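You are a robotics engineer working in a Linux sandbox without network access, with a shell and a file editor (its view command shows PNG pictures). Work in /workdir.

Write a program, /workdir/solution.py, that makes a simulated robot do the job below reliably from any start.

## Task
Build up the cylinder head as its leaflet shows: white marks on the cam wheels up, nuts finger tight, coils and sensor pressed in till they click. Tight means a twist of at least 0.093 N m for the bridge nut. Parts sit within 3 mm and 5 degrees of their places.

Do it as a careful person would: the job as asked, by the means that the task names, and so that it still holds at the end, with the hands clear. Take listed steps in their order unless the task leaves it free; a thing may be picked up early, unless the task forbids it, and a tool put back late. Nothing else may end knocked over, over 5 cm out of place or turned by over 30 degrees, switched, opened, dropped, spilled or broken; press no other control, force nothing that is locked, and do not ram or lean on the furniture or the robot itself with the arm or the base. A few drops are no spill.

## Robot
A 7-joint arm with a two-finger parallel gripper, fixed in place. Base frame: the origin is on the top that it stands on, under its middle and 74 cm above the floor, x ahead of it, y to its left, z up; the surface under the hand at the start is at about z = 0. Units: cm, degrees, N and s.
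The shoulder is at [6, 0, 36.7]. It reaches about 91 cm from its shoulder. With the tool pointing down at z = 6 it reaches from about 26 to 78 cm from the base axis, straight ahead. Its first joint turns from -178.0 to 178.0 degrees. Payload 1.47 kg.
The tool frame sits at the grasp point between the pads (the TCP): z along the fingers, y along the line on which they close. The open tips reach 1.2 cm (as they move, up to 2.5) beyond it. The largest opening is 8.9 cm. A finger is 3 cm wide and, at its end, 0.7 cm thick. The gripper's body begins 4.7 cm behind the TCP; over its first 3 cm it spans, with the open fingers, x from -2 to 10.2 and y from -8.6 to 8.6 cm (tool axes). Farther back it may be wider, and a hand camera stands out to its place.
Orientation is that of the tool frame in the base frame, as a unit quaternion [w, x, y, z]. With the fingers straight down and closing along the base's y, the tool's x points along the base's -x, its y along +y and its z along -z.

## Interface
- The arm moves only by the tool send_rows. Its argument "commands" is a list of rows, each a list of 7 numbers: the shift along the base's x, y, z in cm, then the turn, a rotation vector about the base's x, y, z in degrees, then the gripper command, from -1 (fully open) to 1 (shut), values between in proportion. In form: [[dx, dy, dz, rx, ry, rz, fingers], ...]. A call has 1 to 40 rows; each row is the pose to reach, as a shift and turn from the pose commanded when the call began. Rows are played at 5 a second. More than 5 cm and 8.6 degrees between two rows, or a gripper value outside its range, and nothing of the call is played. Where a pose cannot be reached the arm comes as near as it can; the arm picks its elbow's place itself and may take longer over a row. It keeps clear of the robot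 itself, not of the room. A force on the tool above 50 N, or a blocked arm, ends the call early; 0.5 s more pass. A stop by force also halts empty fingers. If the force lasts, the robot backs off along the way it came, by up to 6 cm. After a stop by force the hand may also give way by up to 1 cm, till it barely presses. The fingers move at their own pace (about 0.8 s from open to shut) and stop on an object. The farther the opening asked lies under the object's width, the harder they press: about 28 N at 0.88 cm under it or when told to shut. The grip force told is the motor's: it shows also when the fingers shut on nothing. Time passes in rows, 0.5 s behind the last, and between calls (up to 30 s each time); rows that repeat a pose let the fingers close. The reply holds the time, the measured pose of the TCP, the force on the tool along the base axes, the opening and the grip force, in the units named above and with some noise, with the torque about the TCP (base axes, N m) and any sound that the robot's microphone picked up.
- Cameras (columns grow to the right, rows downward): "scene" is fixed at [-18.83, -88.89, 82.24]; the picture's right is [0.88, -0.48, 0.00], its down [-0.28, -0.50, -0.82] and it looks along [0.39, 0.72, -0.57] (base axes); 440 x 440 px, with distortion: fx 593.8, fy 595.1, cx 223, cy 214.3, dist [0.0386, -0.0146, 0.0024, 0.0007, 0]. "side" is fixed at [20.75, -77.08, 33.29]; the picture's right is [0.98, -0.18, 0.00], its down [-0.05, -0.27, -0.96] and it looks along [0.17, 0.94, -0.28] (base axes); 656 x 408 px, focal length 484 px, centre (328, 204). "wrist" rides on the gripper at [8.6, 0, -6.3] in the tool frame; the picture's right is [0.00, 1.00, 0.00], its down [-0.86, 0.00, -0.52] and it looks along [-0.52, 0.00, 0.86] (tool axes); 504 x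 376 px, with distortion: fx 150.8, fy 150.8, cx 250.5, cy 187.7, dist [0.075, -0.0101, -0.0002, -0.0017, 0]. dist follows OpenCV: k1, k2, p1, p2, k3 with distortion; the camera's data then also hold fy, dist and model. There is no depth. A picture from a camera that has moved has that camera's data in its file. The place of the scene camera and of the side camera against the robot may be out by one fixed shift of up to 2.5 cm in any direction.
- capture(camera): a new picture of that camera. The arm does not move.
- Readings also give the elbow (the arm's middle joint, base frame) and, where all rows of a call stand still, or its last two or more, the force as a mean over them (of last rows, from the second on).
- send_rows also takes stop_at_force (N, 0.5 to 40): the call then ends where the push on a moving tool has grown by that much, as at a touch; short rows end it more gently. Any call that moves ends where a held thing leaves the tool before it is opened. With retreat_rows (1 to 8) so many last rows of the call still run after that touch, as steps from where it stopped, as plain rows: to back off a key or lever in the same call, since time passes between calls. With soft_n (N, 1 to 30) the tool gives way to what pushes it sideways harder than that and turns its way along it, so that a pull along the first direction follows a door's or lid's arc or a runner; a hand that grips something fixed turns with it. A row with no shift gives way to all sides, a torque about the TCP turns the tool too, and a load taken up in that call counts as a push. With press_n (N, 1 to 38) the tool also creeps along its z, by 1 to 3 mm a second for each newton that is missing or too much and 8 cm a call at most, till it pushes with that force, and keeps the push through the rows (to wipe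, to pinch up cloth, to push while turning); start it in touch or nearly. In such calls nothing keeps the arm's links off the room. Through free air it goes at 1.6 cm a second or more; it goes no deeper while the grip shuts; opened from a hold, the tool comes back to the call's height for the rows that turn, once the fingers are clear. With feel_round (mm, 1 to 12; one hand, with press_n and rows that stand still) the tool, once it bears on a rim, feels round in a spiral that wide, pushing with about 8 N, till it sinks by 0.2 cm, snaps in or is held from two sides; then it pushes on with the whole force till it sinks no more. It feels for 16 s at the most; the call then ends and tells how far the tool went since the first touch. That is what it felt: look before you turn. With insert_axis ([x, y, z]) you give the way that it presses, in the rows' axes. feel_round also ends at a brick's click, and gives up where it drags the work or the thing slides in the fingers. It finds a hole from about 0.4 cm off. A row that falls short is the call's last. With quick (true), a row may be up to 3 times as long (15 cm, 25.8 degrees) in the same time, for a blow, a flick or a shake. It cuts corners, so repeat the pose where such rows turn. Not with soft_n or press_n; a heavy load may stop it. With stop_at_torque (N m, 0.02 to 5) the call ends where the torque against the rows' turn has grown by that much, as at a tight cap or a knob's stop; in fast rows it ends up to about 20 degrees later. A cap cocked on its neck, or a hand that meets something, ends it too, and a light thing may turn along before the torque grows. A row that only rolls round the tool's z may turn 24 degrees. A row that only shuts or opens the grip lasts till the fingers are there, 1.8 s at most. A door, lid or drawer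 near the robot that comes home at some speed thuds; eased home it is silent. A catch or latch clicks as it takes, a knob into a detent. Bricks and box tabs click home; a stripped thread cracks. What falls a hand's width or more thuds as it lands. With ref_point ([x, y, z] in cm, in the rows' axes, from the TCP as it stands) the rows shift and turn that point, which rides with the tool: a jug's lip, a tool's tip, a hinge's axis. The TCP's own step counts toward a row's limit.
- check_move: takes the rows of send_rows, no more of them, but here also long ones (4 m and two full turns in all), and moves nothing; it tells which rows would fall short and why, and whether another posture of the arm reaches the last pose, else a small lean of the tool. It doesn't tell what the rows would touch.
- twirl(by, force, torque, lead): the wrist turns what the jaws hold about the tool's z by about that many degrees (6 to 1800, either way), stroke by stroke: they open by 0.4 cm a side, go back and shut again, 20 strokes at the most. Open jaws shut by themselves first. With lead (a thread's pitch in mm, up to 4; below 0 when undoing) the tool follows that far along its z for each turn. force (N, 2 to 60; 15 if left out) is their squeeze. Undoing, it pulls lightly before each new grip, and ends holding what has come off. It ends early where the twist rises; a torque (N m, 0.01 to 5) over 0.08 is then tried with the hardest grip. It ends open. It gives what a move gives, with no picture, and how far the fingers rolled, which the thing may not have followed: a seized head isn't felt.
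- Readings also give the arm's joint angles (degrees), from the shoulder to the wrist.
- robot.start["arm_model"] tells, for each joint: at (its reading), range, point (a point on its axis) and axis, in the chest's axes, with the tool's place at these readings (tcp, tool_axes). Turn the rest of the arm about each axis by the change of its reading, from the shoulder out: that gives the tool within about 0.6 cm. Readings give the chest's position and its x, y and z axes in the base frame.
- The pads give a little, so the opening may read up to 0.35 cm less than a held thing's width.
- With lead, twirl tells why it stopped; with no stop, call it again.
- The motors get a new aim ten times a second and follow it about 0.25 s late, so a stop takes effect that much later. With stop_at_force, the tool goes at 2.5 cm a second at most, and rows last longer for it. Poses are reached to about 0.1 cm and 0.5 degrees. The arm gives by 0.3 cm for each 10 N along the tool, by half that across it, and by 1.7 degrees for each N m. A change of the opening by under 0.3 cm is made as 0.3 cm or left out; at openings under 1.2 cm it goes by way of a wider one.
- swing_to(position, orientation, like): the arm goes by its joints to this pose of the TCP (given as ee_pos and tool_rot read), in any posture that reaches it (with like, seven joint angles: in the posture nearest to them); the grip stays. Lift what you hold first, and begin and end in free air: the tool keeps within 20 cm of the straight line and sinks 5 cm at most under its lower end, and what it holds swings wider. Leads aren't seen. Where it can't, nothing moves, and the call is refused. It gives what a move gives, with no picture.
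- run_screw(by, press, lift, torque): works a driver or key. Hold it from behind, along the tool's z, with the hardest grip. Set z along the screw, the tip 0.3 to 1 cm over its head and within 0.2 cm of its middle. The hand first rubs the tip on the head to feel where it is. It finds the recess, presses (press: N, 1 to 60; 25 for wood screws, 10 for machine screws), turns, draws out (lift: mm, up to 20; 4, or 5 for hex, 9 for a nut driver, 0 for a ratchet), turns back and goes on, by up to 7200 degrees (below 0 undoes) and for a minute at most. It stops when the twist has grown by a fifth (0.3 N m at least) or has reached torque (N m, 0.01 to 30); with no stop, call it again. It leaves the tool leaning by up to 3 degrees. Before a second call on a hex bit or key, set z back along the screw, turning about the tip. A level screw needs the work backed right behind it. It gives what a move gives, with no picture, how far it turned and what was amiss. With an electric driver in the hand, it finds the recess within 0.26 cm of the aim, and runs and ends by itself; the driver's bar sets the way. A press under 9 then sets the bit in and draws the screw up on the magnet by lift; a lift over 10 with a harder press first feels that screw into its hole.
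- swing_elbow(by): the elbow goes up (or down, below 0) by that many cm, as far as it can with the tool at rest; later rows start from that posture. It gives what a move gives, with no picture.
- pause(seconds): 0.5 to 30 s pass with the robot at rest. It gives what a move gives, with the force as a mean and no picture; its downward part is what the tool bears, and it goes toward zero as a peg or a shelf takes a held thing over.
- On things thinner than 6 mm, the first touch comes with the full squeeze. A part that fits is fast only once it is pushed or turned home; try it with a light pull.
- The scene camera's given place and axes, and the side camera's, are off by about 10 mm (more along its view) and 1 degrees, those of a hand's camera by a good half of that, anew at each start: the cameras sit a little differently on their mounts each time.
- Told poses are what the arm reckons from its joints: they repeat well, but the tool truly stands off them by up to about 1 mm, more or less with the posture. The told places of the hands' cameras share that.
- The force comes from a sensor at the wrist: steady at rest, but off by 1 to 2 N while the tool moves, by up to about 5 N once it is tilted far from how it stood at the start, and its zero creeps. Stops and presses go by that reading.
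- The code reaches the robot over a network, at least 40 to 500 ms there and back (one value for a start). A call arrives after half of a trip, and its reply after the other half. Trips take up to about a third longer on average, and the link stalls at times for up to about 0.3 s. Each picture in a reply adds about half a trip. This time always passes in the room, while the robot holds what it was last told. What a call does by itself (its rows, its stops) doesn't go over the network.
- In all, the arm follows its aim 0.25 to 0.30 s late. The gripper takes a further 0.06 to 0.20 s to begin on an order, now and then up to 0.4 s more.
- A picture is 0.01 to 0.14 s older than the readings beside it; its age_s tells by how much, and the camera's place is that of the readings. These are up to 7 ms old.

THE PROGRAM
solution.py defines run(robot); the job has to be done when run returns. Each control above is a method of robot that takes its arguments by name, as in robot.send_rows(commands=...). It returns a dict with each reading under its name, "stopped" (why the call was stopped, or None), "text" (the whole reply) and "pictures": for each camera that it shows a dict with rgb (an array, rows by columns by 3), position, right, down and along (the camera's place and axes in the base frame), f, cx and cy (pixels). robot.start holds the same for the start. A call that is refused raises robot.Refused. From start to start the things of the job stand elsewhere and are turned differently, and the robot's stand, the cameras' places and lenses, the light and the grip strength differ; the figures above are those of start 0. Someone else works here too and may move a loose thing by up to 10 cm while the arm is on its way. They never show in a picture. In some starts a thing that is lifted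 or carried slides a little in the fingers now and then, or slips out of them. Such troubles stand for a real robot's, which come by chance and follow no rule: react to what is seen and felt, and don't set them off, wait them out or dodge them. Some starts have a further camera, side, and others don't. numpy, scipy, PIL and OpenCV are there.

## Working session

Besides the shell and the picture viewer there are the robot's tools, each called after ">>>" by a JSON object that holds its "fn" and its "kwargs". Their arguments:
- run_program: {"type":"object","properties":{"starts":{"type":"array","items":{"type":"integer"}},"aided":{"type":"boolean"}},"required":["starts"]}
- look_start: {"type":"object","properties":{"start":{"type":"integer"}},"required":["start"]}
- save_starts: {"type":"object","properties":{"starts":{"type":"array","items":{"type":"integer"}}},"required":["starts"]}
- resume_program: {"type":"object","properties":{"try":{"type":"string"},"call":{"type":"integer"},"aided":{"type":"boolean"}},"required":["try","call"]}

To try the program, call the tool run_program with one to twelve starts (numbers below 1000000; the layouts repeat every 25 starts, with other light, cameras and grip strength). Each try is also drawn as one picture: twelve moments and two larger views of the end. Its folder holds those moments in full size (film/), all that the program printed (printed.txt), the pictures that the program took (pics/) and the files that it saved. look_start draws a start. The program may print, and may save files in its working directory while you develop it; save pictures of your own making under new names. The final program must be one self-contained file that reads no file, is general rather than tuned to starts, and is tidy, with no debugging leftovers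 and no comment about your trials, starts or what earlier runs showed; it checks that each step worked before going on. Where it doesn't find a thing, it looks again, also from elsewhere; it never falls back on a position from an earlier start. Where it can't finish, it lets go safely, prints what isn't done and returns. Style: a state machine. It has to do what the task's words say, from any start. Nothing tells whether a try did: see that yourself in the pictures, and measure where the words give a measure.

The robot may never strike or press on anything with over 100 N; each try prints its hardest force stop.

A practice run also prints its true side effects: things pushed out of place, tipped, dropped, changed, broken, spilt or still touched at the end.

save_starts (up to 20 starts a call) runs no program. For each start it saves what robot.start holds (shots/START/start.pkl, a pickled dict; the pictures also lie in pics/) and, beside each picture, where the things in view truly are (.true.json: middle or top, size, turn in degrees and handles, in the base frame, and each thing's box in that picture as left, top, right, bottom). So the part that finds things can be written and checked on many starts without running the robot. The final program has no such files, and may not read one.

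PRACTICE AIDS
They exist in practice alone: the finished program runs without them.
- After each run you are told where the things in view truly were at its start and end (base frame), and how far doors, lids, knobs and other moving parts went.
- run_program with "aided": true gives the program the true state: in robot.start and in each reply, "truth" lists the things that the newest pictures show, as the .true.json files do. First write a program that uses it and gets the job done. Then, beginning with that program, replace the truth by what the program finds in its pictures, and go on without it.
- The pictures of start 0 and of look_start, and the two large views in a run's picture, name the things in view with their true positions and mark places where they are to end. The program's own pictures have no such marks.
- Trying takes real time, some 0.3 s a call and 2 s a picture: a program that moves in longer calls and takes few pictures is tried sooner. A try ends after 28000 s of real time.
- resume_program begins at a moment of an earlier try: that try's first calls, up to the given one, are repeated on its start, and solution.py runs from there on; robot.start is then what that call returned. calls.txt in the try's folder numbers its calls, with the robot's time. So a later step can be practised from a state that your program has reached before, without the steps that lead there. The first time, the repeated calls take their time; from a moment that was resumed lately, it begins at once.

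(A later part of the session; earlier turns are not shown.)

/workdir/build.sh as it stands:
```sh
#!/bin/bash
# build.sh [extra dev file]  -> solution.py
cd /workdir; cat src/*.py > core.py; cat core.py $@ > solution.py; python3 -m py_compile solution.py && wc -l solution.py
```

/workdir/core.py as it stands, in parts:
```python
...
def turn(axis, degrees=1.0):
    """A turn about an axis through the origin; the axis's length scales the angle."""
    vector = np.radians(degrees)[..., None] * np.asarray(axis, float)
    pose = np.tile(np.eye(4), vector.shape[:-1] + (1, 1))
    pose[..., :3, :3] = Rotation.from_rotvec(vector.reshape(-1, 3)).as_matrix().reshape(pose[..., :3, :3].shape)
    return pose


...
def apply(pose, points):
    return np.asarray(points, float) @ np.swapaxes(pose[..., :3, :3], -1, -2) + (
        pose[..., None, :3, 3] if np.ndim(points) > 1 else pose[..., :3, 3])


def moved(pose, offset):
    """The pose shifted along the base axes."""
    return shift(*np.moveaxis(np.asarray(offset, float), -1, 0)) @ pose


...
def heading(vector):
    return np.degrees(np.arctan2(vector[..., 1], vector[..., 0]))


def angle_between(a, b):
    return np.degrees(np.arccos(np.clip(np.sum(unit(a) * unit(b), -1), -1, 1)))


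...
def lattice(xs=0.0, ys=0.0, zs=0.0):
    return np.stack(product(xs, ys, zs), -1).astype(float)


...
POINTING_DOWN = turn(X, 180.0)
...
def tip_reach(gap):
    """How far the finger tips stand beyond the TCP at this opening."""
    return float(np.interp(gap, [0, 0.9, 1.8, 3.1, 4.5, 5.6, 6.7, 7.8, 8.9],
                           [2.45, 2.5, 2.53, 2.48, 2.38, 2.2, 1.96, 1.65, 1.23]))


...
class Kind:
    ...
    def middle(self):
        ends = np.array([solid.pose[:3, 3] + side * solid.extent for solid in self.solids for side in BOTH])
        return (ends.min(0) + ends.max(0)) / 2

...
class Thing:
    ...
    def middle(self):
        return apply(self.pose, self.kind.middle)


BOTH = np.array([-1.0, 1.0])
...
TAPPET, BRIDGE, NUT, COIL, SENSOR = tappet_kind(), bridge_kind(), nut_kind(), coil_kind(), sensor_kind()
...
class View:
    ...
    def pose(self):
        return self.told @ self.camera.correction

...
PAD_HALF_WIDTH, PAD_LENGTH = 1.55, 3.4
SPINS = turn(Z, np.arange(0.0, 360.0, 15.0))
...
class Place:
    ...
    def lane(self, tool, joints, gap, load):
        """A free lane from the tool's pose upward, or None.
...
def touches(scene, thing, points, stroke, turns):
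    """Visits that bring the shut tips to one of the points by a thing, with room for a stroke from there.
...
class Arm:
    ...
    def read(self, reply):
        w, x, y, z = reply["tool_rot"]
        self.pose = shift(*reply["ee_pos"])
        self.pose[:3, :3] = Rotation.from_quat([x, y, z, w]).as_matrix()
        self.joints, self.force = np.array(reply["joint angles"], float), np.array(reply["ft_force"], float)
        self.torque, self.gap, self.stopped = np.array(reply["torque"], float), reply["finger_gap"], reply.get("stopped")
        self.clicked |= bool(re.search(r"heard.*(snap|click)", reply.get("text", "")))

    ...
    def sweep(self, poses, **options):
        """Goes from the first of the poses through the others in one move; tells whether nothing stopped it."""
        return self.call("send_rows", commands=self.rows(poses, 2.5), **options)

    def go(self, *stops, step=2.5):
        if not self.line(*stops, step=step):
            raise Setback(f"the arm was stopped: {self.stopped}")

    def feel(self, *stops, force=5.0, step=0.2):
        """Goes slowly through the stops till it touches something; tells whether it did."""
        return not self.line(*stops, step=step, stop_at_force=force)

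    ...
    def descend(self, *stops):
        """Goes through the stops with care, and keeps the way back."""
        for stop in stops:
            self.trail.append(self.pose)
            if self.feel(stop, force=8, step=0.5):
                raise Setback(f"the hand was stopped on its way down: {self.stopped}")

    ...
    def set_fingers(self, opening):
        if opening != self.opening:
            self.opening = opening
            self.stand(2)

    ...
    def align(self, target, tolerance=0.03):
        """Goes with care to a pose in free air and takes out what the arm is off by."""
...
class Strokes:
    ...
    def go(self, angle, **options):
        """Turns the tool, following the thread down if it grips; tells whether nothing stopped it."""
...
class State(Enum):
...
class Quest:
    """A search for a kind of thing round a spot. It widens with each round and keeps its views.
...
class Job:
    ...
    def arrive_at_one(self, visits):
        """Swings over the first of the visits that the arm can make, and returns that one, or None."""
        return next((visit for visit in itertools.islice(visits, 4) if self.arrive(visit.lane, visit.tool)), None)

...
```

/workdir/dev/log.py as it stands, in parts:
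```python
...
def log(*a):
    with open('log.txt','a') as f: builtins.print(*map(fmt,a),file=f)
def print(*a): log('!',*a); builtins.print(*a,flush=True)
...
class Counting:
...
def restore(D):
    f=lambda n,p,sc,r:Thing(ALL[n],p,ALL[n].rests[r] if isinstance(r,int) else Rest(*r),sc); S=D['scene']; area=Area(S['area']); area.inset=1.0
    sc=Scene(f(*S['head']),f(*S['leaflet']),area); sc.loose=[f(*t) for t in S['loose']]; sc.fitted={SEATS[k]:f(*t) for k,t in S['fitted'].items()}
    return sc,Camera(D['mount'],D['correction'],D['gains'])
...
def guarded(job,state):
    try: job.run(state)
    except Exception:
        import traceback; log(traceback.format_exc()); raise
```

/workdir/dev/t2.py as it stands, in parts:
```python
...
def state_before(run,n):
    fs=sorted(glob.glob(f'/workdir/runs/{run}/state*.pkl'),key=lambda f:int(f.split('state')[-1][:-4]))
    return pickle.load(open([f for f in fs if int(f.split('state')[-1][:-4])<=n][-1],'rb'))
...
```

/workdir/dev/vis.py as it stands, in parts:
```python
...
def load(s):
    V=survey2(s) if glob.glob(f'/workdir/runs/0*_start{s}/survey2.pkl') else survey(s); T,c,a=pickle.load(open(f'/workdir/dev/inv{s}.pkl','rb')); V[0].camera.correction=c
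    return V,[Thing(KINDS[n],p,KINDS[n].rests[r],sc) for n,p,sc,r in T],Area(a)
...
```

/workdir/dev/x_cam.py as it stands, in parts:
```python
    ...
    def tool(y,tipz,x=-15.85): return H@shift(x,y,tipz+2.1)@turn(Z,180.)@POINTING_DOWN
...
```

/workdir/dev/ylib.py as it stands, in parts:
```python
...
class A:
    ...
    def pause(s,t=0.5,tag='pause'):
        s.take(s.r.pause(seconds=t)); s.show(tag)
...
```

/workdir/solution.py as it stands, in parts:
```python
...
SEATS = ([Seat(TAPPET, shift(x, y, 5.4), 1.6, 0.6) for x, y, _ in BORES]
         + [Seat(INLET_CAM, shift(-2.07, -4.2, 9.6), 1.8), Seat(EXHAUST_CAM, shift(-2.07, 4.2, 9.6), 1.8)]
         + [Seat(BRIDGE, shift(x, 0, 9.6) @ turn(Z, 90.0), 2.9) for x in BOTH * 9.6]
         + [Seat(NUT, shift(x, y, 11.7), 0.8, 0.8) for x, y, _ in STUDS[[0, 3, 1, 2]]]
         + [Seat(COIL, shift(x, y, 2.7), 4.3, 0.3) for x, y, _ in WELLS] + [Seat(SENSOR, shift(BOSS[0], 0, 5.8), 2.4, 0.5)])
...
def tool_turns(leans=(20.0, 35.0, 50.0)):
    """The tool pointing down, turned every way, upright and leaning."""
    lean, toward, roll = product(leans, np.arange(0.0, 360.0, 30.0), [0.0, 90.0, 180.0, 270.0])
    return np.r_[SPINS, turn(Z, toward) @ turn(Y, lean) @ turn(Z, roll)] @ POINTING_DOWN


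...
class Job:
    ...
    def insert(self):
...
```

View /workdir/runs/038_start69/first.png

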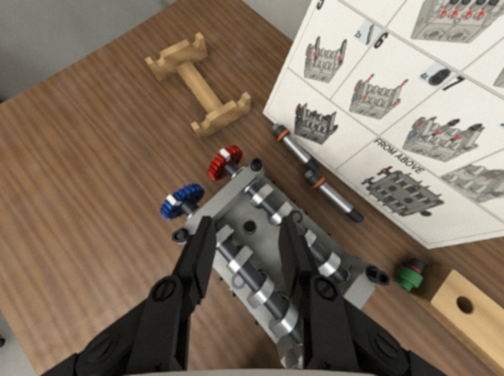

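```bash
cd /workdir; paste <(sed -n 1684,1734p runs/036_start69/calls.txt) <(sed -n 1684,1734p runs/038_start69/calls.txt) | awk 'NR%3==1'; grep -E 'plan 1[678]' runs/036_start69/log.txt; for k in 100 400 800 1200 1500; do paste <(sed -n ${k}p runs/036_start69/calls.txt) <(sed -n ${k}p runs/038_start69/calls.txt); done
```

```text
1684 2718.1 s send_rows	1684 2718.1 s send_rows
1687 2724.5 s swing_to	1687 2724.5 s swing_to
1690 2725.9 s capture	1690 2725.9 s capture
1693 2735.1 s pause	1693 2735.1 s pause
1696 2738.0 s pause	1696 2738.0 s pause
1699 2740.9 s send_rows	1699 2740.9 s send_rows
1702 2746.1 s send_rows	1702 2746.1 s send_rows
1705 2748.5 s send_rows	1705 2748.5 s send_rows
1708 2752.6 s pause	1708 2752.6 s pause
1711 2756.9 s swing_to	1711 2756.9 s swing_to
1714 2762.9 s swing_to	1714 2762.9 s swing_to
1717 2764.3 s capture	1717 2764.3 s capture
1720 2769.0 s pause	1720 2769.0 s pause
1723 2771.7 s pause	1723 2771.7 s pause
1726 2774.6 s send_rows	1726 2774.6 s send_rows
1729 2786.5 s send_rows	1729 2786.5 s send_rows
1732 2790.9 s send_rows	1732 2797.0 s pause
  plan 16 coil [59.8 -6.36 1.34] STAGE t87 h0.0 4.29 w 2.00 lean 3 3
  plan 16 coil [6.88 46.1 1.34]  2.79 w 3.00 lean 42 45
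  plan 17 coil [44.0 39.8 1.34] STAGE t87 h0.0 4.55 w 2.00 lean 3 3
  plan 17 coil [6.88 46.1 1.34]  3.05 w 3.00 lean 27 60
  plan 18 sensor [41.6 9.56 1.30] STAGE t90 h0.0 5.27 w 5.50 lean 0 0
  plan 18 sensor [1.94 43.6 1.30]  3.77 w 2.60 lean 15 75
  plan 18 sensor [1.33 43.5 1.30]  3.77 w 2.60 lean 15 75
100 172.3 s pause	100 172.3 s pause
400 559.7 s pause	400 559.7 s pause
800 1141.0 s send_rows	800 1141.0 s send_rows
1200 1869.4 s send_rows	1200 1869.4 s send_rows
1500 2396.2 s send_rows	1500 2396.2 s send_rows
```

```bash
cd /workdir; cat > dev/x_snap.py <<'EOF'
def experiment(job,robot):
    arm=job.arm; sc=job.scene; thing=sc.fitted[job.seat]
    top = thing.middle + (thing.kind.middle[2] + 0.3 + 0.4) * Z
    arm.set_fingers(0.0)
    touch = job.arrive_at_one(touches(sc, thing, top[None], -0.6 * Z, SPINS@POINTING_DOWN))
    log('lean',angle_between(touch.tool[:3,2],-Z),touch.tool[:3,3],top,robot.n)
    arm.descend(*touch.lane.stops[-2::-1], moved(touch.tool, 1.5 * Z))
    def ramp(**opt):
        start=arm.pose; arm.clicked=False; out=[]
        for _ in range(22):
            off=(arm.pose-start)[:3,3]
            if arm.clicked or arm.force[2]>47 or off[2]<-1: break
            ok=arm.sweep(moved(arm.pose,np.outer(np.linspace(0,1,8),-off*[1,1,0]-0.16*Z)),**opt)
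            out.append(f'{arm.force[2]:.1f}/{arm.pose[2,3]-start[2,3]:.2f}'+('' if ok else '!'))
            if not ok: log('   ',arm.stopped[:120],arm.gap)
        log('ramp',arm.clicked,start[2,3],' '.join(out),arm.gap)
    def grip():
        arm.go(moved(touch.tool,1.0*Z)); arm.set_fingers(5.0); arm.go(moved(touch.tool,-3.0*Z),step=1); arm.align(moved(touch.tool,-4.0*Z)); arm.set_fingers(0.0); log('grip',arm.gap,robot.last['grip_force'])
    def unplug():
        start=arm.pose; out=[]
        for _ in range(14):
            arm.sweep(moved(arm.pose,np.outer(np.linspace(0,1,4),0.25*Z-(arm.pose-start)[:3,3]*[1,1,0]))); out.append(f'{arm.force[2]:.1f}/{arm.pose[2,3]-start[2,3]:.2f}')
            if arm.pose[2,3]-start[2,3]>0.7: break
        log('pull',' '.join(out)); arm.feel(moved(start,-0.5*Z),force=4,step=0.1); log('back',arm.pose[2,3]-start[2,3],arm.force)
    for k in range(3):
        arm.feel(moved(touch.tool, -1.5 * Z), force=3, step=0.1); ramp(**({} if k==0 else dict(stop_at_force=8)))
        grip(); unplug(); ramp(stop_at_force=8); unplug(); arm.set_fingers(5.0); arm.go(moved(touch.tool,1.5*Z)); arm.set_fingers(0.0); arm.align(moved(touch.tool,0.5*Z))
    return State.DONE
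def run(robot):
    robot=Counting(robot); D=pickle.load(open('/workdir/runs/036_start69/state1684.pkl','rb')); robot.n=1733
    robot.start=dict(robot.r.pause(seconds=.5)); robot.start['pictures']=robot.r.capture(camera='wrist')['pictures']
    job=Job(robot); arm=job.arm; job.scene,arm.camera=restore(D); sc=job.scene; arm.opening=arm.gap
    sc.loose=[t for t in sc.loose if t.kind is not COIL]; job.quest=Quest(COIL,np.array([43,40,0.]))
    arm.go(moved(arm.pose,9*Z),step=1)
    job.press=lambda: experiment(job,robot)
    guarded(job,State.CHOOSE)
EOF
./build.sh dev/log.py dev/x_snap.py
```

```text
2919 solution.py
```

>>> {"fn": "resume_program", "kwargs": {"try": "036_start69", "call": 1731}}

```text
start 69: the program ran to its end; ended at 3302 s after 306 calls; force stops 0; side effects: none; picture: runs/039_start69/film.png
truly, at the start (base frame, cm): cylinder head middle [27.2, 28.5, 6.3], turned -90.0 degrees; bucket tappet middle [35.0, 4.0, 1.3], turned 133.0 degrees; bucket tappet middle [42.5, -21.0, 1.3], turned 72.0 degrees; bucket tappet middle [7.1, -17.6, 1.3], turned 101.0 degrees; bucket tappet middle [42.0, 20.0, 1.3], turned -110.0 degrees; bucket tappet middle [35.2, -1.5, 1.3], turned -36.0 degrees; bucket tappet middle [22.9, -17.3, 1.3], turned -44.0 degrees; bucket tappet middle [54.3, 3.9, 1.3], turned -28.0 degrees; bucket tappet middle [30.0, -18.9, 1.3], turned 21.0 degrees; inlet camshaft middle [13.1, 71.2, 2.3], turned 11.0 degrees; exhaust camshaft middle [46.1, 66.3, 4.0], turned -100.0 degrees; bearing bridge middle [12.7, 48.2, 1.1], turned -87.0 degrees; bearing bridge middle [15.2, 57.2, 1.1], turned 59.0 degrees; bridge nut middle [43.3, 13.4, 0.7], turned 115.0 degrees; bridge nut middle [48.5, -3.0, 0.7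], turned -81.0 degrees; bridge nut middle [34.6, -12.4, 0.7], turned -142.0 degrees
truly, at the end (base frame, cm): cylinder head middle [27.1, 28.5, 6.3], turned -90.0 degrees; bucket tappet middle [23.0, 27.9, 6.7], turned 102.0 degrees; bucket tappet middle [31.3, 24.1, 6.7], turned -77.0 degrees; bucket tappet middle [31.3, 36.4, 6.7], turned -55.0 degrees; bucket tappet middle [22.9, 32.5, 6.7], turned 1.0 degrees; bucket tappet middle [31.3, 32.5, 6.7], turned 178.0 degrees; inlet camshaft middle [22.9, 32.2, 9.6], turned -90.0 degrees; exhaust camshaft middle [31.3, 32.3, 9.6], turned -90.0 degrees; bearing bridge middle [27.0, 39.7, 10.7], turned -90.0 degrees; bearing bridge middle [27.2, 20.7, 10.7], turned 90.0 degrees; bridge nut middle [33.8, 20.8, 12.4], turned 52.0 degrees; bridge nut middle [20.5, 39.7, 12.4], turned 81.0 degrees; bridge nut middle [20.6, 20.7, 12.4], turned 141.0 degrees; bridge nut middle [33.7, 39.8, 12.4], turned -54.0 degrees; ignition coil middle [46.0, 39.4, 1.3], turned -6.0 degrees; ignition coil middle [27.1, 34.4, 9.7], turned -49.0 degrees
```

```bash
cd /workdir; cat runs/039_start69/log.txt | cut -c1-260
```

```text
CHOOSE #1734 t2800 cpu0 m85
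SEARCH #1734 t2800 cpu0 m85
  scene 5 tap:0.87 coi:0.77 cam:0.68 inl:1.00 exh:1.00 sen:0.71 coi:0.68 bri:1.00 tap:1.00 nut:1.00
CHOOSE #1751 t2820 cpu2 m117
EXAMINE #1751 t2820 cpu2 m117
  first 82.79 0.49 [-0.00 -0.03 0.03]
  examined coil 4 tilt 86.72 score 0.59 [46.0 39.5 1.31] 
CHOOSE #1783 t2875 cpu3 m130
EXAMINE #1783 t2875 cpu3 m130
  first 84.86 0.51 [-0.02 -0.06 -0.07]
  examined coil 4 tilt 87.36 score 0.54 [43.3 27.1 1.38] 
CHOOSE #1815 t2930 cpu5 m133
  plan 16 coil [43.3 27.1 1.38]  3.99 w 3.00 lean 27 60
PICK #1815 t2930 cpu9 m133
  confirm 0.56 0.88 [43.2 27.3 1.38] [-0.04 0.15 0.00] 
  confirm 0.55 0.53 [43.3 27.3 1.38] [0.02 -0.00 0.00] 
  shut 2.96 3.00 [0.03 0.03 0.09] [0.40 0.70 0.20]
  hand ref 1831 0.53 2.96 
CARRY #1834 t2965 cpu9 m133
  hand now 1836 0.61 2.96 
    refused swing_to it found no way there; nothing moved
INSERT #1842 t2976 cpu10 m133
  hand now 1844 0.55 2.96 
  hand now 1848 0.52 2.96 
  head 0.46 [-0.00 -0.08 -0.08] 
  lowered True 0.05 [1.50 -0.20 -0.40] 2.96
PRESS #1859 t3004 cpu10 m133
lean 0.00 [27.1 34.5 19.45] [27.1 34.5 17.00] 1863
    ['heard: snap'] send_rows 1877
ramp True 18.97 2.5/-0.01 5.9/0.00 9.5/0.00 11.1/-0.04 14.4/-0.04 16.3/-0.04 19.6/-0.05 21.0/-0.05 24.4/-0.05 27.4/-0.06 29.4/-0.13 0.00
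grip 2.92 27.70
    ['heard: pop'] send_rows 1891
pull -4.8/0.00 -13.0/0.00 -17.3/0.00 -2.0/0.95
back 0.13 [-0.20 -0.30 0.20]
    ['heard: snap'] send_rows 1902
ramp True 15.61 2.3/-0.01 6.4/-0.01 8.4/-0.01 12.5/-0.02 16.5/-0.02 18.3/-0.06 22.6/-0.06 23.7/-0.07 27.4/-0.08 28.5/-0.17 2.92
    ['heard: pop'] send_rows 1911
pull 24.3/0.00 19.5/0.00 12.4/0.00 7.6/0.00 0.1/0.00 -3.7/0.00 -10.2/0.00 -15.2/0.00 -1.2/0.83
back 0.14 [0.20 0.20 0.70]
    ['heard: snap'] send_rows 1933
ramp True 18.95 2.4/-0.02 6.1/0.00 7.6/0.00 11.0/-0.01 14.4/-0.01 16.1/-0.01 19.5/-0.02 21.2/-0.02 24.4/-0.03 27.7/-0.03 29.4/-0.11 0.00
grip 2.92 28.40
    ['heard: pop'] send_rows 1947
pull -4.8/0.00 -14.5/0.00 -19.8/0.00 -1.9/1.05
back 0.14 [0.50 0.50 0.30]
    ['heard: snap'] send_rows 1958
ramp True 15.57 2.3/0.03 6.3/0.02 10.6/0.01 12.4/0.01 17.0/0.00 18.4/0.00 22.4/-0.01 24.0/-0.01 27.6/-0.02 31.0/-0.13 2.92
    ['heard: pop'] send_rows 1967
pull 24.3/0.00 19.6/0.00 12.4/0.00 7.4/0.00 1.2/0.00 -3.7/0.00 -11.3/0.00 -14.4/0.00 -0.7/0.83
back 0.14 [0.40 0.40 0.50]
    ['heard: snap'] send_rows 1990
ramp True 18.94 2.5/0.00 6.0/0.02 9.4/0.02 10.8/0.01 14.3/0.01 16.0/0.01 19.2/0.00 20.9/0.00 24.3/0.00 27.5/-0.01 29.1/-0.01 31.7/-0.10 0.00
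grip 2.92 28.70
    ['heard: pop'] send_rows 2004
pull -4.8/0.00 -12.8/0.00 -17.9/0.00 -1.6/0.94
back 0.11 [-0.30 -0.20 0.40]
    ['heard: snap'] send_rows 2016
ramp True 15.57 2.6/0.00 6.2/-0.01 10.6/-0.01 12.7/-0.01 16.8/0.00 18.5/0.00 22.1/-0.01 23.9/-0.01 27.5/-0.02 28.9/-0.04 32.3/-0.13 2.92
    ['heard: pop'] send_rows 2026
pull 27.5/0.00 20.6/-0.01 16.4/-0.01 9.8/-0.01 5.2/-0.01 -2.4/0.00 -7.2/0.00 -12.8/0.00 -17.8/0.00 -1.4/0.84
back 0.13 [0.20 0.10 0.40]
```

```bash
cd /workdir; python3 - <<'EOF'
p='dev/x_snap.py'; s=open(p).read()
a=s.index("    for k in range(3):"); b=s.index("    return State.DONE")
s=s[:a]+"""    rnd=np.random.default_rng(1); tip=apply(touch.tool,[0,0,2.45])
    for k in range(36):
        lean=turn(Z,rnd.uniform(0,360))@turn(Y,20.0); lean=lean@turn(Z,-heading(lean[:3,0])); T=lean@moved(touch.tool,-touch.tool[:3,3])
        corners=apply(T,lattice(BOTH*PAD_HALF_WIDTH,BOTH*0.7,tip_reach(0.0))); low=corners[np.argmin(corners[:,2])]; T=moved(T,tip-low)
        arm.go(moved(T,1.0*Z)); arm.align(moved(T,0.0*Z)); log('TIP',k)
        if arm.feel(moved(T, -1.5 * Z), force=3, step=0.1): ramp(stop_at_force=8)
        arm.go(moved(T,1.0*Z)); grip(); unplug(); log('GRIP',k); ramp(stop_at_force=8); unplug(); arm.set_fingers(5.0); arm.go(moved(touch.tool,1.5*Z)); arm.set_fingers(0.0)
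"""+s[b:]
s=s.replace("-0.16*Z)),**opt)","-(0.3 if arm.force[2]<18 else 0.16)*Z)),**opt)").replace("np.linspace(0,1,4),0.25*Z","np.linspace(0,1,4),0.45*Z").replace("stop_at_force=8","stop_at_force=12")
open(p,'w').write(s)
EOF
./build.sh dev/log.py dev/x_snap.py
```

```text
2923 solution.py
```

>>> {"fn": "resume_program", "kwargs": {"try": "036_start69", "call": 1731}}

```text
start 69: the program ran to its end; ended at 5652 s after 1776 calls; force stops 6, the hardest at 127 N; side effects: none; picture: runs/040_start69/film.png
truly, at the start (base frame, cm): cylinder head middle [27.2, 28.5, 6.3], turned -90.0 degrees; bucket tappet middle [35.0, 4.0, 1.3], turned 133.0 degrees; bucket tappet middle [42.5, -21.0, 1.3], turned 72.0 degrees; bucket tappet middle [7.1, -17.6, 1.3], turned 101.0 degrees; bucket tappet middle [42.0, 20.0, 1.3], turned -110.0 degrees; bucket tappet middle [35.2, -1.5, 1.3], turned -36.0 degrees; bucket tappet middle [22.9, -17.3, 1.3], turned -44.0 degrees; bucket tappet middle [54.3, 3.9, 1.3], turned -28.0 degrees; bucket tappet middle [30.0, -18.9, 1.3], turned 21.0 degrees; inlet camshaft middle [13.1, 71.2, 2.3], turned 11.0 degrees; exhaust camshaft middle [46.1, 66.3, 4.0], turned -100.0 degrees; bearing bridge middle [12.7, 48.2, 1.1], turned -87.0 degrees; bearing bridge middle [15.2, 57.2, 1.1], turned 59.0 degrees; bridge nut middle [43.3, 13.4, 0.7], turned 115.0 degrees; bridge nut middle [48.5, -3.0, 0.7], turned -81.0 degrees; bridge nut middle [34.6, -12.4, 0.7], turned -142.0 degrees
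truly, at the end (base frame, cm): cylinder head middle [27.1, 28.5, 6.3], turned -89.0 degrees; bucket tappet middle [22.9, 27.8, 6.7], turned 103.0 degrees; bucket tappet middle [31.3, 24.1, 6.7], turned -77.0 degrees; bucket tappet middle [31.2, 36.3, 6.7], turned -55.0 degrees; bucket tappet middle [22.9, 32.4, 6.7], turned 1.0 degrees; bucket tappet middle [31.3, 32.5, 6.7], turned 178.0 degrees; inlet camshaft middle [22.9, 32.1, 9.6], turned -89.0 degrees; exhaust camshaft middle [31.3, 32.3, 9.6], turned -89.0 degrees; bearing bridge middle [27.0, 39.7, 10.7], turned -90.0 degrees; bearing bridge middle [27.2, 20.7, 10.7], turned 91.0 degrees; bridge nut middle [33.8, 20.7, 12.4], turned 54.0 degrees; bridge nut middle [20.4, 39.6, 12.4], turned 83.0 degrees; bridge nut middle [20.6, 20.6, 12.4], turned 143.0 degrees; bridge nut middle [33.6, 39.7, 12.4], turned -51.0 degrees; ignition coil middle [46.0, 39.4, 1.3], turned -6.0 degrees; ignition coil middle [27.0, 34.4, 9.7], turned -49.0 degrees
```

```bash
cd /workdir; d=$(ls -d runs/0*_start69 | tail -1); echo $d; grep -E '^(TIP|GRIP|ramp|    stopped|lean|!)' $d/log.txt | awk '/^(TIP|GRIP)/{printf "\n%s %s: ",$1,$2; next} /^ramp/{printf "%s %s %s %s %s", $2,$(NF-3),$(NF-2),$(NF-1),$NF; next} {printf " [%s] ", substr($0,1,110)}'
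```

```text
runs/040_start69
 [lean 0.00 [27.1 34.5 19.45] [27.1 34.5 17.00] 1863] 
TIP 0: True 21.8/-0.11 23.5/-0.09 26.4/-0.20 0.00
GRIP 0: True 25.2/-0.05 29.2/-0.06 30.5/-0.15 2.92
TIP 1: True 24.8/-0.09 26.6/-0.09 29.9/-0.20 0.00
GRIP 1: True 23.2/-0.99 26.6/-1.00 26.8/-1.18 2.96
TIP 2: True 25.5/-0.11 27.8/-0.11 30.3/-0.21 0.00
GRIP 2: True 24.6/-0.07 25.6/-0.07 28.7/-0.16 2.96
TIP 3: True 28.0/-0.10 29.7/-0.11 32.1/-0.22 0.00
GRIP 3: True 25.6/-0.08 27.1/-0.09 29.9/-0.18 2.96
TIP 4: True 25.0/-0.07 26.9/-0.08 30.9/-0.16 0.00
GRIP 4: True 25.8/-0.05 28.7/-0.07 30.0/-0.15 2.96
TIP 5: True 24.9/-0.08 27.6/-0.13 31.6/-0.19 0.00
GRIP 5: True 25.7/-0.04 27.0/-0.05 28.6/-0.15 2.96
TIP 6: True 25.7/-0.09 27.6/-0.10 30.4/-0.16 0.00
GRIP 6: True 26.7/-0.05 28.2/-0.06 31.5/-0.14 2.92
TIP 7: True 23.4/-0.07 25.4/-0.07 28.5/-0.18 0.00
GRIP 7: True 25.5/-0.03 26.7/-0.04 30.0/-0.14 2.92
TIP 8:  [    stopped send_rows 2253 stopped in row 7: the force on the tool passed its limit at 127 N (the readings are]  [    stopped in row 7: the force on the tool passed its limit at 127 N (the readings are from after the stop); ] True 24.1/-0.07 26.3/-0.10 5.9/-0.11! 0.00
GRIP 8: True 26.6/-0.04 30.2/-0.05 32.0/-0.16 2.92
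TIP 9: True 21.9/-0.08 25.6/-0.09 29.6/-0.14 0.00
GRIP 9: False 16.8/-0.96 22.7/-1.00 25.4/-1.02 2.96
TIP 10: True 23.5/-0.04 26.8/-0.08 29.0/-0.15 0.00
GRIP 10: True 25.5/-0.06 27.5/-0.07 30.3/-0.15 2.96
TIP 11: True 24.3/-0.13 26.5/-0.13 31.6/-0.21 0.00
GRIP 11: True 26.9/-0.07 30.0/-0.08 30.8/-0.18 2.96
TIP 12: True 26.2/-0.06 28.1/-0.08 31.4/-0.16 0.00
GRIP 12: True 25.4/-0.17 26.5/-0.17 29.5/-0.29 2.96
TIP 13: True 25.5/-0.06 27.5/-0.06 30.3/-0.14 0.00
GRIP 13: True 27.0/-0.07 28.5/-0.08 32.6/-0.16 2.96
TIP 14: True 25.7/-0.07 29.2/-0.09 30.1/-0.15 0.00
GRIP 14: True 26.4/-0.06 27.7/-0.07 30.3/-0.15 2.96
TIP 15: True 24.2/-0.11 25.7/-0.11 31.8/-0.20 0.00
GRIP 15: True 26.4/-0.06 28.4/-0.07 31.0/-0.16 2.96
TIP 16: True 27.4/-0.09 29.3/-0.10 32.2/-0.17 0.00
GRIP 16: True 26.3/-0.07 27.8/-0.09 30.6/-0.16 2.92
TIP 17: True 24.6/-0.09 26.1/-0.10 30.3/-0.18 0.00
GRIP 17: True 25.3/-0.02 29.2/-0.04 30.7/-0.15 2.96
TIP 18: True 27.3/-0.07 29.3/-0.10 32.5/-0.16 0.00
GRIP 18: True 26.8/-0.07 28.1/-0.08 30.9/-0.17 2.92
TIP 19: True 22.5/-0.05 26.4/-0.06 27.7/-0.14 0.00
GRIP 19: True 24.5/-0.03 28.4/-0.05 29.4/-0.15 2.92
TIP 20: True 25.7/-0.10 27.7/-0.10 30.1/-0.16 0.00
GRIP 20: True 26.6/-0.06 28.4/-0.06 31.3/-0.15 2.92
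TIP 21: True 26.1/-0.08 28.7/-0.08 31.4/-0.18 0.00
GRIP 21: True 28.4/-0.01 30.1/-0.03 34.3/-0.14 2.92
TIP 22:  [    stopped send_rows 2896 stopped in row 4: the force on the tool passed its limit at 91 N (the readings are ]  [    stopped in row 4: the force on the tool passed its limit at 91 N (the readings are from after the stop); t] True 25.5/-0.10 27.8/-0.12 4.0/-0.06! 0.35
GRIP 22: True 24.1/-0.07 26.5/-0.07 29.6/-0.16 2.96
TIP 23: True 26.8/-0.09 28.9/-0.08 31.4/-0.19 0.00
GRIP 23: True 23.5/-0.03 27.4/-0.05 28.3/-0.14 2.92
TIP 24: True 26.5/-0.09 28.6/-0.07 31.7/-0.17 0.00
GRIP 24: True 26.9/-0.03 28.3/-0.06 32.5/-0.16 2.92
TIP 25: True 25.9/-0.08 27.5/-0.10 30.9/-0.16 0.00
GRIP 25: True 23.8/-0.79 27.9/-0.81 29.2/-0.94 2.96
TIP 26:  [    stopped send_rows 3077 stopped in row 7: the force on the tool passed its limit at 116 N (the readings are]  [    stopped in row 7: the force on the tool passed its limit at 116 N (the readings are from after the stop); ] True 23.8/-0.12 25.2/-0.15 4.0/-0.10! 0.00
GRIP 26: True 26.7/-0.06 28.2/-0.07 31.3/-0.17 2.96
TIP 27: True 26.8/-0.07 28.6/-0.08 30.8/-0.15 0.00
GRIP 27: True 27.2/-0.04 29.0/-0.05 32.5/-0.16 2.96
TIP 28: True 22.8/-0.08 26.9/-0.09 29.3/-0.15 0.00
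GRIP 28: True 26.8/-0.04 28.7/-0.05 30.8/-0.16 2.92
TIP 29: True 24.5/-0.05 26.4/-0.05 29.5/-0.15 0.00
GRIP 29: True 27.3/0.00 29.0/0.00 32.5/-0.13 2.92
TIP 30:  [    stopped send_rows 3253 stopped in row 7: the force on the tool passed its limit at 103 N (the readings are]  [    stopped in row 7: the force on the tool passed its limit at 103 N (the readings are from after the stop); ] True 21.8/-0.08 25.9/-0.12 4.9/0.00! 1.01
GRIP 30: True 26.9/-0.05 28.0/-0.06 30.7/-0.16 2.92
TIP 31: True 23.1/-0.11 27.7/-0.12 29.6/-0.19 0.00
GRIP 31: True 27.1/-0.06 28.5/-0.07 31.5/-0.16 2.96
TIP 32:  [    stopped send_rows 3342 stopped in row 6: the force on the tool passed its limit at 123 N (the readings are]  [    stopped in row 6: the force on the tool passed its limit at 123 N (the readings are from after the stop); ] True 22.1/-0.11 26.4/-0.10 -0.2/-0.07! 0.20
GRIP 32: True 23.3/-0.01 27.2/-0.04 27.5/-0.16 2.96
TIP 33: True 24.9/-0.03 27.6/-0.09 31.8/-0.15 0.00
GRIP 33: True 24.9/-0.13 26.5/-0.14 30.8/-0.26 2.96
TIP 34:  [    stopped send_rows 3430 stopped in row 5: the force on the tool passed its limit at 98 N (the readings are ]  [    stopped in row 5: the force on the tool passed its limit at 98 N (the readings are from after the stop); t] True 22.7/-0.10 26.8/-0.08 4.0/0.00! 1.01
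GRIP 34: True 26.5/-0.03 28.1/-0.04 31.0/-0.16 2.96
TIP 35: True 23.4/-0.04 25.1/-0.05 28.6/-0.17 0.00
GRIP 35: True 21.8/-0.51 25.8/-0.53 26.4/-0.69 2.96
```

```bash
cd /workdir; cat src/62_grips.py
```

```text
# ---------------------------------------------------------------------------------------------------------
# Ways to hold the parts
# ---------------------------------------------------------------------------------------------------------

PAD_HALF_WIDTH, PAD_LENGTH = 1.55, 3.4
SPINS = turn(Z, np.arange(0.0, 360.0, 15.0))
ENDS = turn(Z, [0.0, 180.0])


@dataclass(eq=False)
class Grip:
    """The tool's pose in a part's frame, the part's width there, and whether it can be fitted while held so."""
    tool: np.ndarray
    width: float
    cost: float = 0.0
    fits: bool = True


@dataclass
class Section:
    """A piece of a part that the pads can take: `span` along the z axis of each of the `frames`.

    A slant of 0 points the tool down that axis, one of 90 across it, and the pads end `reach` beyond it. Along
    the axis they are placed by their lowest corner (`floors`) or by their middle (`middles`). The part's
    `weight` acts at the height `balance`.
    """
    width: float
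    span: tuple
    slants: tuple
    reaches: tuple
    floors: tuple = ()
    middles: tuple = ()
    frames: tuple = (np.eye(4),)
    weight: float = 0.0
    balance: float = 0.0

    def hold(self, tool, heights):
        """How firmly the pads lie on the axis at these heights, from 0 at their border to 1."""
        x, _, z = apply(inverse(tool), lattice(0, 0, heights)).T
        tip = tip_reach(self.width)
        return ramp(np.minimum.reduce([PAD_HALF_WIDTH - np.abs(x), tip - z, z - tip + PAD_LENGTH]), 0.0, 0.7) + 1e-9

    def grips(self):
        heights, anywhere = spread(*self.span, 0.05), spread(-6, 6, 0.05)
        for slant, reach in itertools.product(self.slants, self.reaches):
            level = turn(Y, -float(slant)) @ POINTING_DOWN
            corners = apply(level, lattice(BOTH * PAD_HALF_WIDTH, 0, tip_reach(self.width)))
            level = moved(level, [reach - corners[:, 0].max(), 0, -corners[:, 2].min()])
            middle = np.average(anywhere, weights=self.hold(level, anywhere))
            for height in [*self.floors, *np.subtract(self.middles, middle)]:
                tool = moved(level, height * Z)
                hold = self.hold(tool, heights)
                held = 0.05 * hold.sum()
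                strain = self.weight * abs(np.average(heights, weights=hold) - self.balance) / held
                if held > 0.2 and strain < 14:
                    cost = 0.5 / held + 0.06 * strain + 0.05 * abs(reach - PAD_HALF_WIDTH)
                    yield from (Grip(frame @ tool @ end, self.width, cost) for frame in self.frames for end in ENDS)


def shaft_frames(spins, y=0.0, z=0.0):
    """Frames whose z axis runs along a part's x axis, and whose x axis points down at a spin of 0."""
    return shift(0, y, z) @ turn(X, np.asarray(spins, float)) @ turn(Y, 90.0)


SLANTS = np.arange(0, 181, 15)
LOBES = Section(3.7, (-4.65, 0.4), (75, 90, 105), (1.4,), (), (-2.1,), shaft_frames([0, -15, 15], 0.35), 6.7, -1.7)
WHEEL_RIM = Section(6.3, (-12.05, -11.05), SLANTS[4:9], (0.6, 1.2), (), (-12.2,), shaft_frames([0]))
CAM_SECTIONS = [LOBES, replace(LOBES, slants=(60, 120), reaches=(1.45,)), replace(LOBES, slants=(45, 52, 128, 135), reaches=(1.9,)),
                replace(LOBES, frames=shaft_frames([165, 180, 195], 0.35)),
                replace(LOBES, width=3.0, frames=shaft_frames([70, 90, 110, 250, 270, 290])),
                Section(2.04, (0.4, 3.75), (90,), (1.0,), (), (2.07,), shaft_frames(np.arange(0, 360, 15)), 6.7, -1.7)]
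BRIDGE_FACES = shaft_frames([0, 90, 180, 270], z=1.07)
SECTIONS = {
    TAPPET: [Section(2.8, (0, 2.6), SLANTS[:7], (1.15, 1.55, 2.1), (0.3, 1.25), frames=(shift(), flipped(2.6)))],
    INLET_CAM: CAM_SECTIONS,
    EXHAUST_CAM: CAM_SECTIONS,
    BRIDGE: [Section(2.0, (-7.3, 7.3), SLANTS[2:7], (0.75,), (), np.arange(-6.4, 6.5, 1.6), BRIDGE_FACES, 1.4),
             Section(2.0, (-3.0, 3.0), (75, 90), (0.35,), (), (0.0,), BRIDGE_FACES @ shift(-0.72), 1.4)],
    NUT: [Section(1.4, (0.25, 1.3), SLANTS[:7], (0.55, 1.0, 1.55, 2.1), (0.42,)),
          Section(1.4, (0.25, 1.3), (97,), (0.52,), (0.4,)),
          Section(1.6, (0.9, 1.35), SLANTS[:7], (0.6, 1.55, 2.1), (0.2,), frames=(flipped(1.35),))],
    COIL: [Section(3.0, (9.75, 12.45), SLANTS[:10], (0.9, 1.25, 1.55, 2.1), (8.8, 9.5, 10.3), weight=1.9, balance=7.5),
           Section(2.0, (0, 9.75), SLANTS[2:11], (0.8,), (), np.arange(1.4, 8, 1.6), weight=1.9, balance=7.5)],
    SENSOR: [Section(2.6, (2.4, 4.3), SLANTS[:10], (0.5, 1.05, 1.55, 2.1), (1.5, 2.0, 2.5)),
             Section(1.6, (0, 1.5), SLANTS[4:9], (0.9,), (), (-0.6, -0.1)),
             Section(1.6, (4.3, 5.5), SLANTS[4:9], (0.9,), (), (6.1, 6.4)),
             Section(5.5, (-0.7, 0.7), (0,), (0.8, 1.55, 2.3), (-0.9, -0.4), frames=(shift(z=2.75) @ turn(X, 90.0),))],
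}


def symmetries(kind):
    return SPINS if kind.is_round else ENDS if kind is BRIDGE else ENDS[:1]


def can_fit(kind, tool):
    """Whether a part held so can be fitted: nuts and bridges have to be held from above and near their middle."""
    slant, middle = angle_between(tool[:3, 2], -Z), apply(inverse(tool), kind.middle)
    return kind not in (NUT, BRIDGE) or slant < 35 and abs(middle[0]) < 2.5


@lru_cache(maxsize=None)
def grips_of(kind):
    """The grips in which nothing but the pads touches the part."""
    found = []
    for section in SECTIONS[kind]:
        grips, balls = list(section.grips()), np.concatenate(finger_balls(round(section.width + 0.4, 1)))
        room = ball_room(np.array([grip.tool for grip in grips]), balls, kind.solids)
        found += [replace(grip, fits=can_fit(kind, grip.tool)) for grip, gap in zip(grips, room) if gap > 0.05]
    return found


# ---------------------------------------------------------------------------------------------------------
# Ways for the hand to a part's place and away from it
# ---------------------------------------------------------------------------------------------------------

WIDE, NARROW, NUT_OPENING = 1.8, 0.8, 2.3
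HOVER_HEIGHT = 17.5
CARRY_HEIGHTS = np.array([10.0, 13.0, 15.7, HOVER_HEIGHT])
STEEPEST_LEAN = 78.0


@dataclass
class Lane:
    """Straight lines from a place up to where the arm can swing, and the arm's posture up there."""
    stops: list
    joints: np.ndarray


@dataclass
class Visit:
    """A pose of the empty hand, the arm's posture there, and the lane that leads to it."""
    tool: np.ndarray
    joints: np.ndarray
    lane: Lane


@dataclass
class Way:
    """Where the part and the tool are at a place, how far the fingers open there, and the lanes of the empty
    and the loaded hand."""
    part: np.ndarray
    tool: np.ndarray
    opening: float
    empty: Lane
    loaded: Lane
    cost: float


def load_of(kind, grip):
    """The balls of a held part in the tool frame."""
    return np.c_[apply(inverse(grip.tool), kind.balls[:, :3]), kind.balls[:, 3]]


def lean_cost(tools):
    lean = angle_between(tools[..., :3, 2], -Z) / 45
    return 0.5 * lean + 0.4 * lean ** 2


class Place:
    """A pose at which a part is picked up or put down. It has to rise by `lift` before it can move sideways.

    Where it is `screwed` on, the hand needs room to turn, and would rather hold it on the tool's own axis.
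    """

    def __init__(self, kind, pose, obstacles, lift=0.7, screwed=False):
        self.kind, self.pose, self.obstacles, self.lift, self.screwed = kind, pose, obstacles, lift, screwed
        self.own, self.ways, self.supply = placed(kind.solids, pose), {}, {}

    def choices(self, grip):
        """Those of the part's like poses at which the tool points downward and its tips are above the bench."""
        parts = self.pose @ symmetries(self.kind)
        tools = parts @ grip.tool
        corners = apply(tools, lattice(BOTH * PAD_HALF_WIDTH, BOTH * (grip.width / 2 + 1.1), tip_reach(grip.width)))
        return parts[(angle_between(tools[:, :3, 2], -Z) < STEEPEST_LEAN) & (corners[..., 2].min(1) > TIP_MARGIN)]

    def holding_cost(self, grip):
        return self.screwed * (4 * length(grip.tool[:2, 3]) + angle_between(grip.tool[:3, 2], -Z) / 8)

    def least_cost(self, grip):
        return lean_cost(self.choices(grip) @ grip.tool).min(initial=np.inf) + self.holding_cost(grip)

    def way(self, grip):
        """The best way to the place with that grip, or None."""
        if grip not in self.ways:
            self.supply[grip] = self.find_ways(grip)
            self.reject(grip)
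        return self.ways[grip]

    def reject(self, grip):
        """Goes on to the next best way with that grip."""
        self.ways[grip] = next(self.supply[grip], None)

    def find_ways(self, grip):
        parts = self.choices(grip)
        if not len(parts):
            return
        tools, load = parts @ grip.tool, load_of(self.kind, grip)
        wide, narrow, shut = (hand_room(tools, grip.width + extra, self.obstacles) for extra in (WIDE, NARROW, 0.0))
        wide = np.minimum(wide, hand_room(tools, grip.width + WIDE, [BENCH]) + 0.3)
        free = np.flatnonzero((np.minimum(narrow, shut) > 0) & (hand_room(tools, grip.width + NARROW, [BENCH]) > 0))
        if not len(free):
            return
        joints, costs = best_postures(tools[free], self.obstacles + [BENCH], load)
        costs += lean_cost(tools[free]) + 0.5 * np.maximum(1 - np.minimum(narrow, shut)[free], 0) + 0.3 * (wide[free] < 0.3)
        for k in np.argsort(costs)[:min(np.isfinite(costs).sum(), 5)]:
            tool, opening = tools[free[k]], grip.width + (WIDE if wide[free[k]] > 0.3 else NARROW)
            if self.screwed and np.ptp(turning_room(tool, joints[k], self.pose[:3, 3], NUT_OPENING, self.obstacles)) < 70:
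                continue
            empty = self.lane(tool, joints[k], opening, NO_LOAD)
            loaded = empty and self.lane(tool, joints[k], grip.width, load)
            if loaded:
                yield Way(parts[free[k]], tool, opening, empty, loaded, costs[k] + self.holding_cost(grip))

    def visits(self, tools, gap, room, most, costs=0.0):
        """Visits to up to so many of the tool poses, the easiest first; `room` is what the hand has to spare at each."""
        costs = costs + lean_cost(tools) + 0.5 * np.maximum(1 - room, 0)
        free = np.argsort(np.where(room > 0, costs, np.inf))[:min(np.sum(room > 0), 150)]
        if len(free):
            joints, posture_costs = best_postures(tools[free], self.obstacles + [BENCH])
            for k in np.argsort(costs[free] + posture_costs)[:min(np.isfinite(posture_costs).sum(), most)]:
                lane = self.lane(tools[free[k]], joints[k], gap, NO_LOAD)
                if lane:
                    yield Visit(tools[free[k]], joints[k], lane)

    def lane(self, tool, joints, gap, load):
        """A free lane from the tool's pose upward, or None.

        The empty hand would rather back along its fingers. A part is lifted no higher than it has to be.
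        """
        back, start = -tool[:3, 2], moved(tool, self.lift * Z * bool(len(load)))
        outward = unit((tool[:3, 3] - SHOULDER) * [1, 1, 0])
        exits = [8 * back, 3 * Z, 9 * unit(back * [1, 1, 0]), 4 * back + 6 * outward]
        balls = np.concatenate([*finger_balls(round(gap, 1)), load])
        for way_out in ([exits[1], exits[0], *exits[2:]] if len(load) else exits):
            stops = [tool, start, moved(start, way_out)]
            lowest = np.min(apply(stops[-1], balls[:, :3])[:, 2] - balls[:, 3])
            tops = moved(stops[-1], np.outer(np.maximum(CARRY_HEIGHTS - lowest, 0.5), Z))
            roomy = tops[ball_room(tops, balls, self.obstacles + STAND) > 3.0] if len(load) else []
            stops.append([*roomy, tops[-1]][0])
            tools = along(stops, 1.2)
            if (hand_room(tools, gap, self.obstacles + [BENCH]).min() > -0.03
                    and (len(load) or hand_room(tools, gap, self.own).min() > -TIP_MARGIN)
                    and ball_room(along(stops[1:], 1.2), load, self.obstacles + STAND).min() > -0.2):
                track = follow(joints, along(stops, 3.0))
                if track is not None and arm_room(track, self.obstacles + [BENCH], load).min() > 0:
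                    return Lane([stop for stop, before in zip(stops[1:], stops) if not np.allclose(stop, before)], track[-1])
        return None


def best_grip(start, end, grips, limit=np.inf):
    """The grip that serves both places best, and its cost; None and infinity if none stays under the limit."""
    bounds = np.array([grip.cost + start.least_cost(grip) for grip in grips])
    bounds += [end.least_cost(grip) if np.isfinite(bound) else 0.0 for grip, bound in zip(grips, bounds)]
    best, best_cost = None, np.inf
    for k in np.argsort(bounds):
        if bounds[k] + 0.8 >= min(best_cost, limit):
            break
        grip = grips[k]
        if start.way(grip) and end.way(grip):
            cost = grip.cost + start.way(grip).cost + end.way(grip).cost
            if cost < min(best_cost, limit):
                best, best_cost = grip, cost
    return best, best_cost
```

```bash
cd /workdir; export OMP_NUM_THREADS=1; ./build.sh dev/log.py; cat dev/ed.py; cat > dev/s2.py <<'EOF'
import sys,glob,pickle; sys.path.insert(0,'/workdir')
from solution import *
for d in sorted(glob.glob('/workdir/runs/03[236]_start*')):
    f=sorted(glob.glob(d+'/state*.pkl'),key=lambda p:int(p.split('state')[-1][:-4]))
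    if not f: continue
    sc,cam=restore(pickle.load(open(f[-1],'rb'))); sc.loose=[]; out=[]
    full=dict(sc.fitted)
    for k in (16,17,18):
        if SEATS[k] not in full: continue
        sc.fitted={s:t for s,t in full.items() if SEATS.index(s)<=k}; thing=sc.fitted[SEATS[k]]
        top=thing.middle+(thing.kind.middle[2]+SEATS[k].release+0.4)*Z
        t=next(touches(sc,thing,top[None],-0.6*Z,tool_turns())); out.append(round(float(angle_between(t.tool[:3,2],-Z))))
    if out: print(d[-12:],out,end='; ')
EOF
python3 dev/s2.py
```

```text
2883 solution.py
def sub(f,a,b):
    f='/workdir/'+f if not f.startswith('/') else f
    s=open(f).read(); assert s.count(a)==1,(f,a,s.count(a)); open(f,'w').write(s.replace(a,b))Traceback (most recent call last):
  File "/workdir/dev/s2.py", line 13, in <module>
    if out: print(d[-12:],out,end='; ')
            ~~~~~^^^^^^^^^^^^^^^^^^^^^^
TypeError: print() got an unexpected keyword argument 'end'
```

```bash
cd /workdir; export OMP_NUM_THREADS=1; sed -i "s/if out: print(/if out: builtins.print(/" dev/s2.py; python3 dev/s2.py; rm -f log.txt
```

```text
/032_start61 [20, 20, 20]; /032_start62 [0, 0, 0]; /032_start63 [20, 0, 0]; /032_start64 [0, 0, 0]; /032_start65 [0, 20, 20]; /032_start66 [0, 0, 20]; /032_start67 [0, 20, 20]; /033_start76 [0, 0, 0]; /033_start78 [0, 0, 20]; /033_start79 [0, 0, 20]; /033_start81 [0, 20, 20]; /033_start82 [0, 0, 20]; /033_start83 [0, 0, 20]; /033_start84 [0, 0, 20]; /033_start85 [0, 0, 0]; 036_start109 [0, 0]; 036_start113 [20, 0, 0]; 036_start117 [0, 20, 20]; /036_start68 [0, 0, 20]; /036_start69 [20, 0, 0]; /036_start70 [0, 0, 20]; /036_start71 [0, 0, 20]; /036_start72 [0, 0, 20]; /036_start73 [0]; /036_start74 [0, 0, 0]; 
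```

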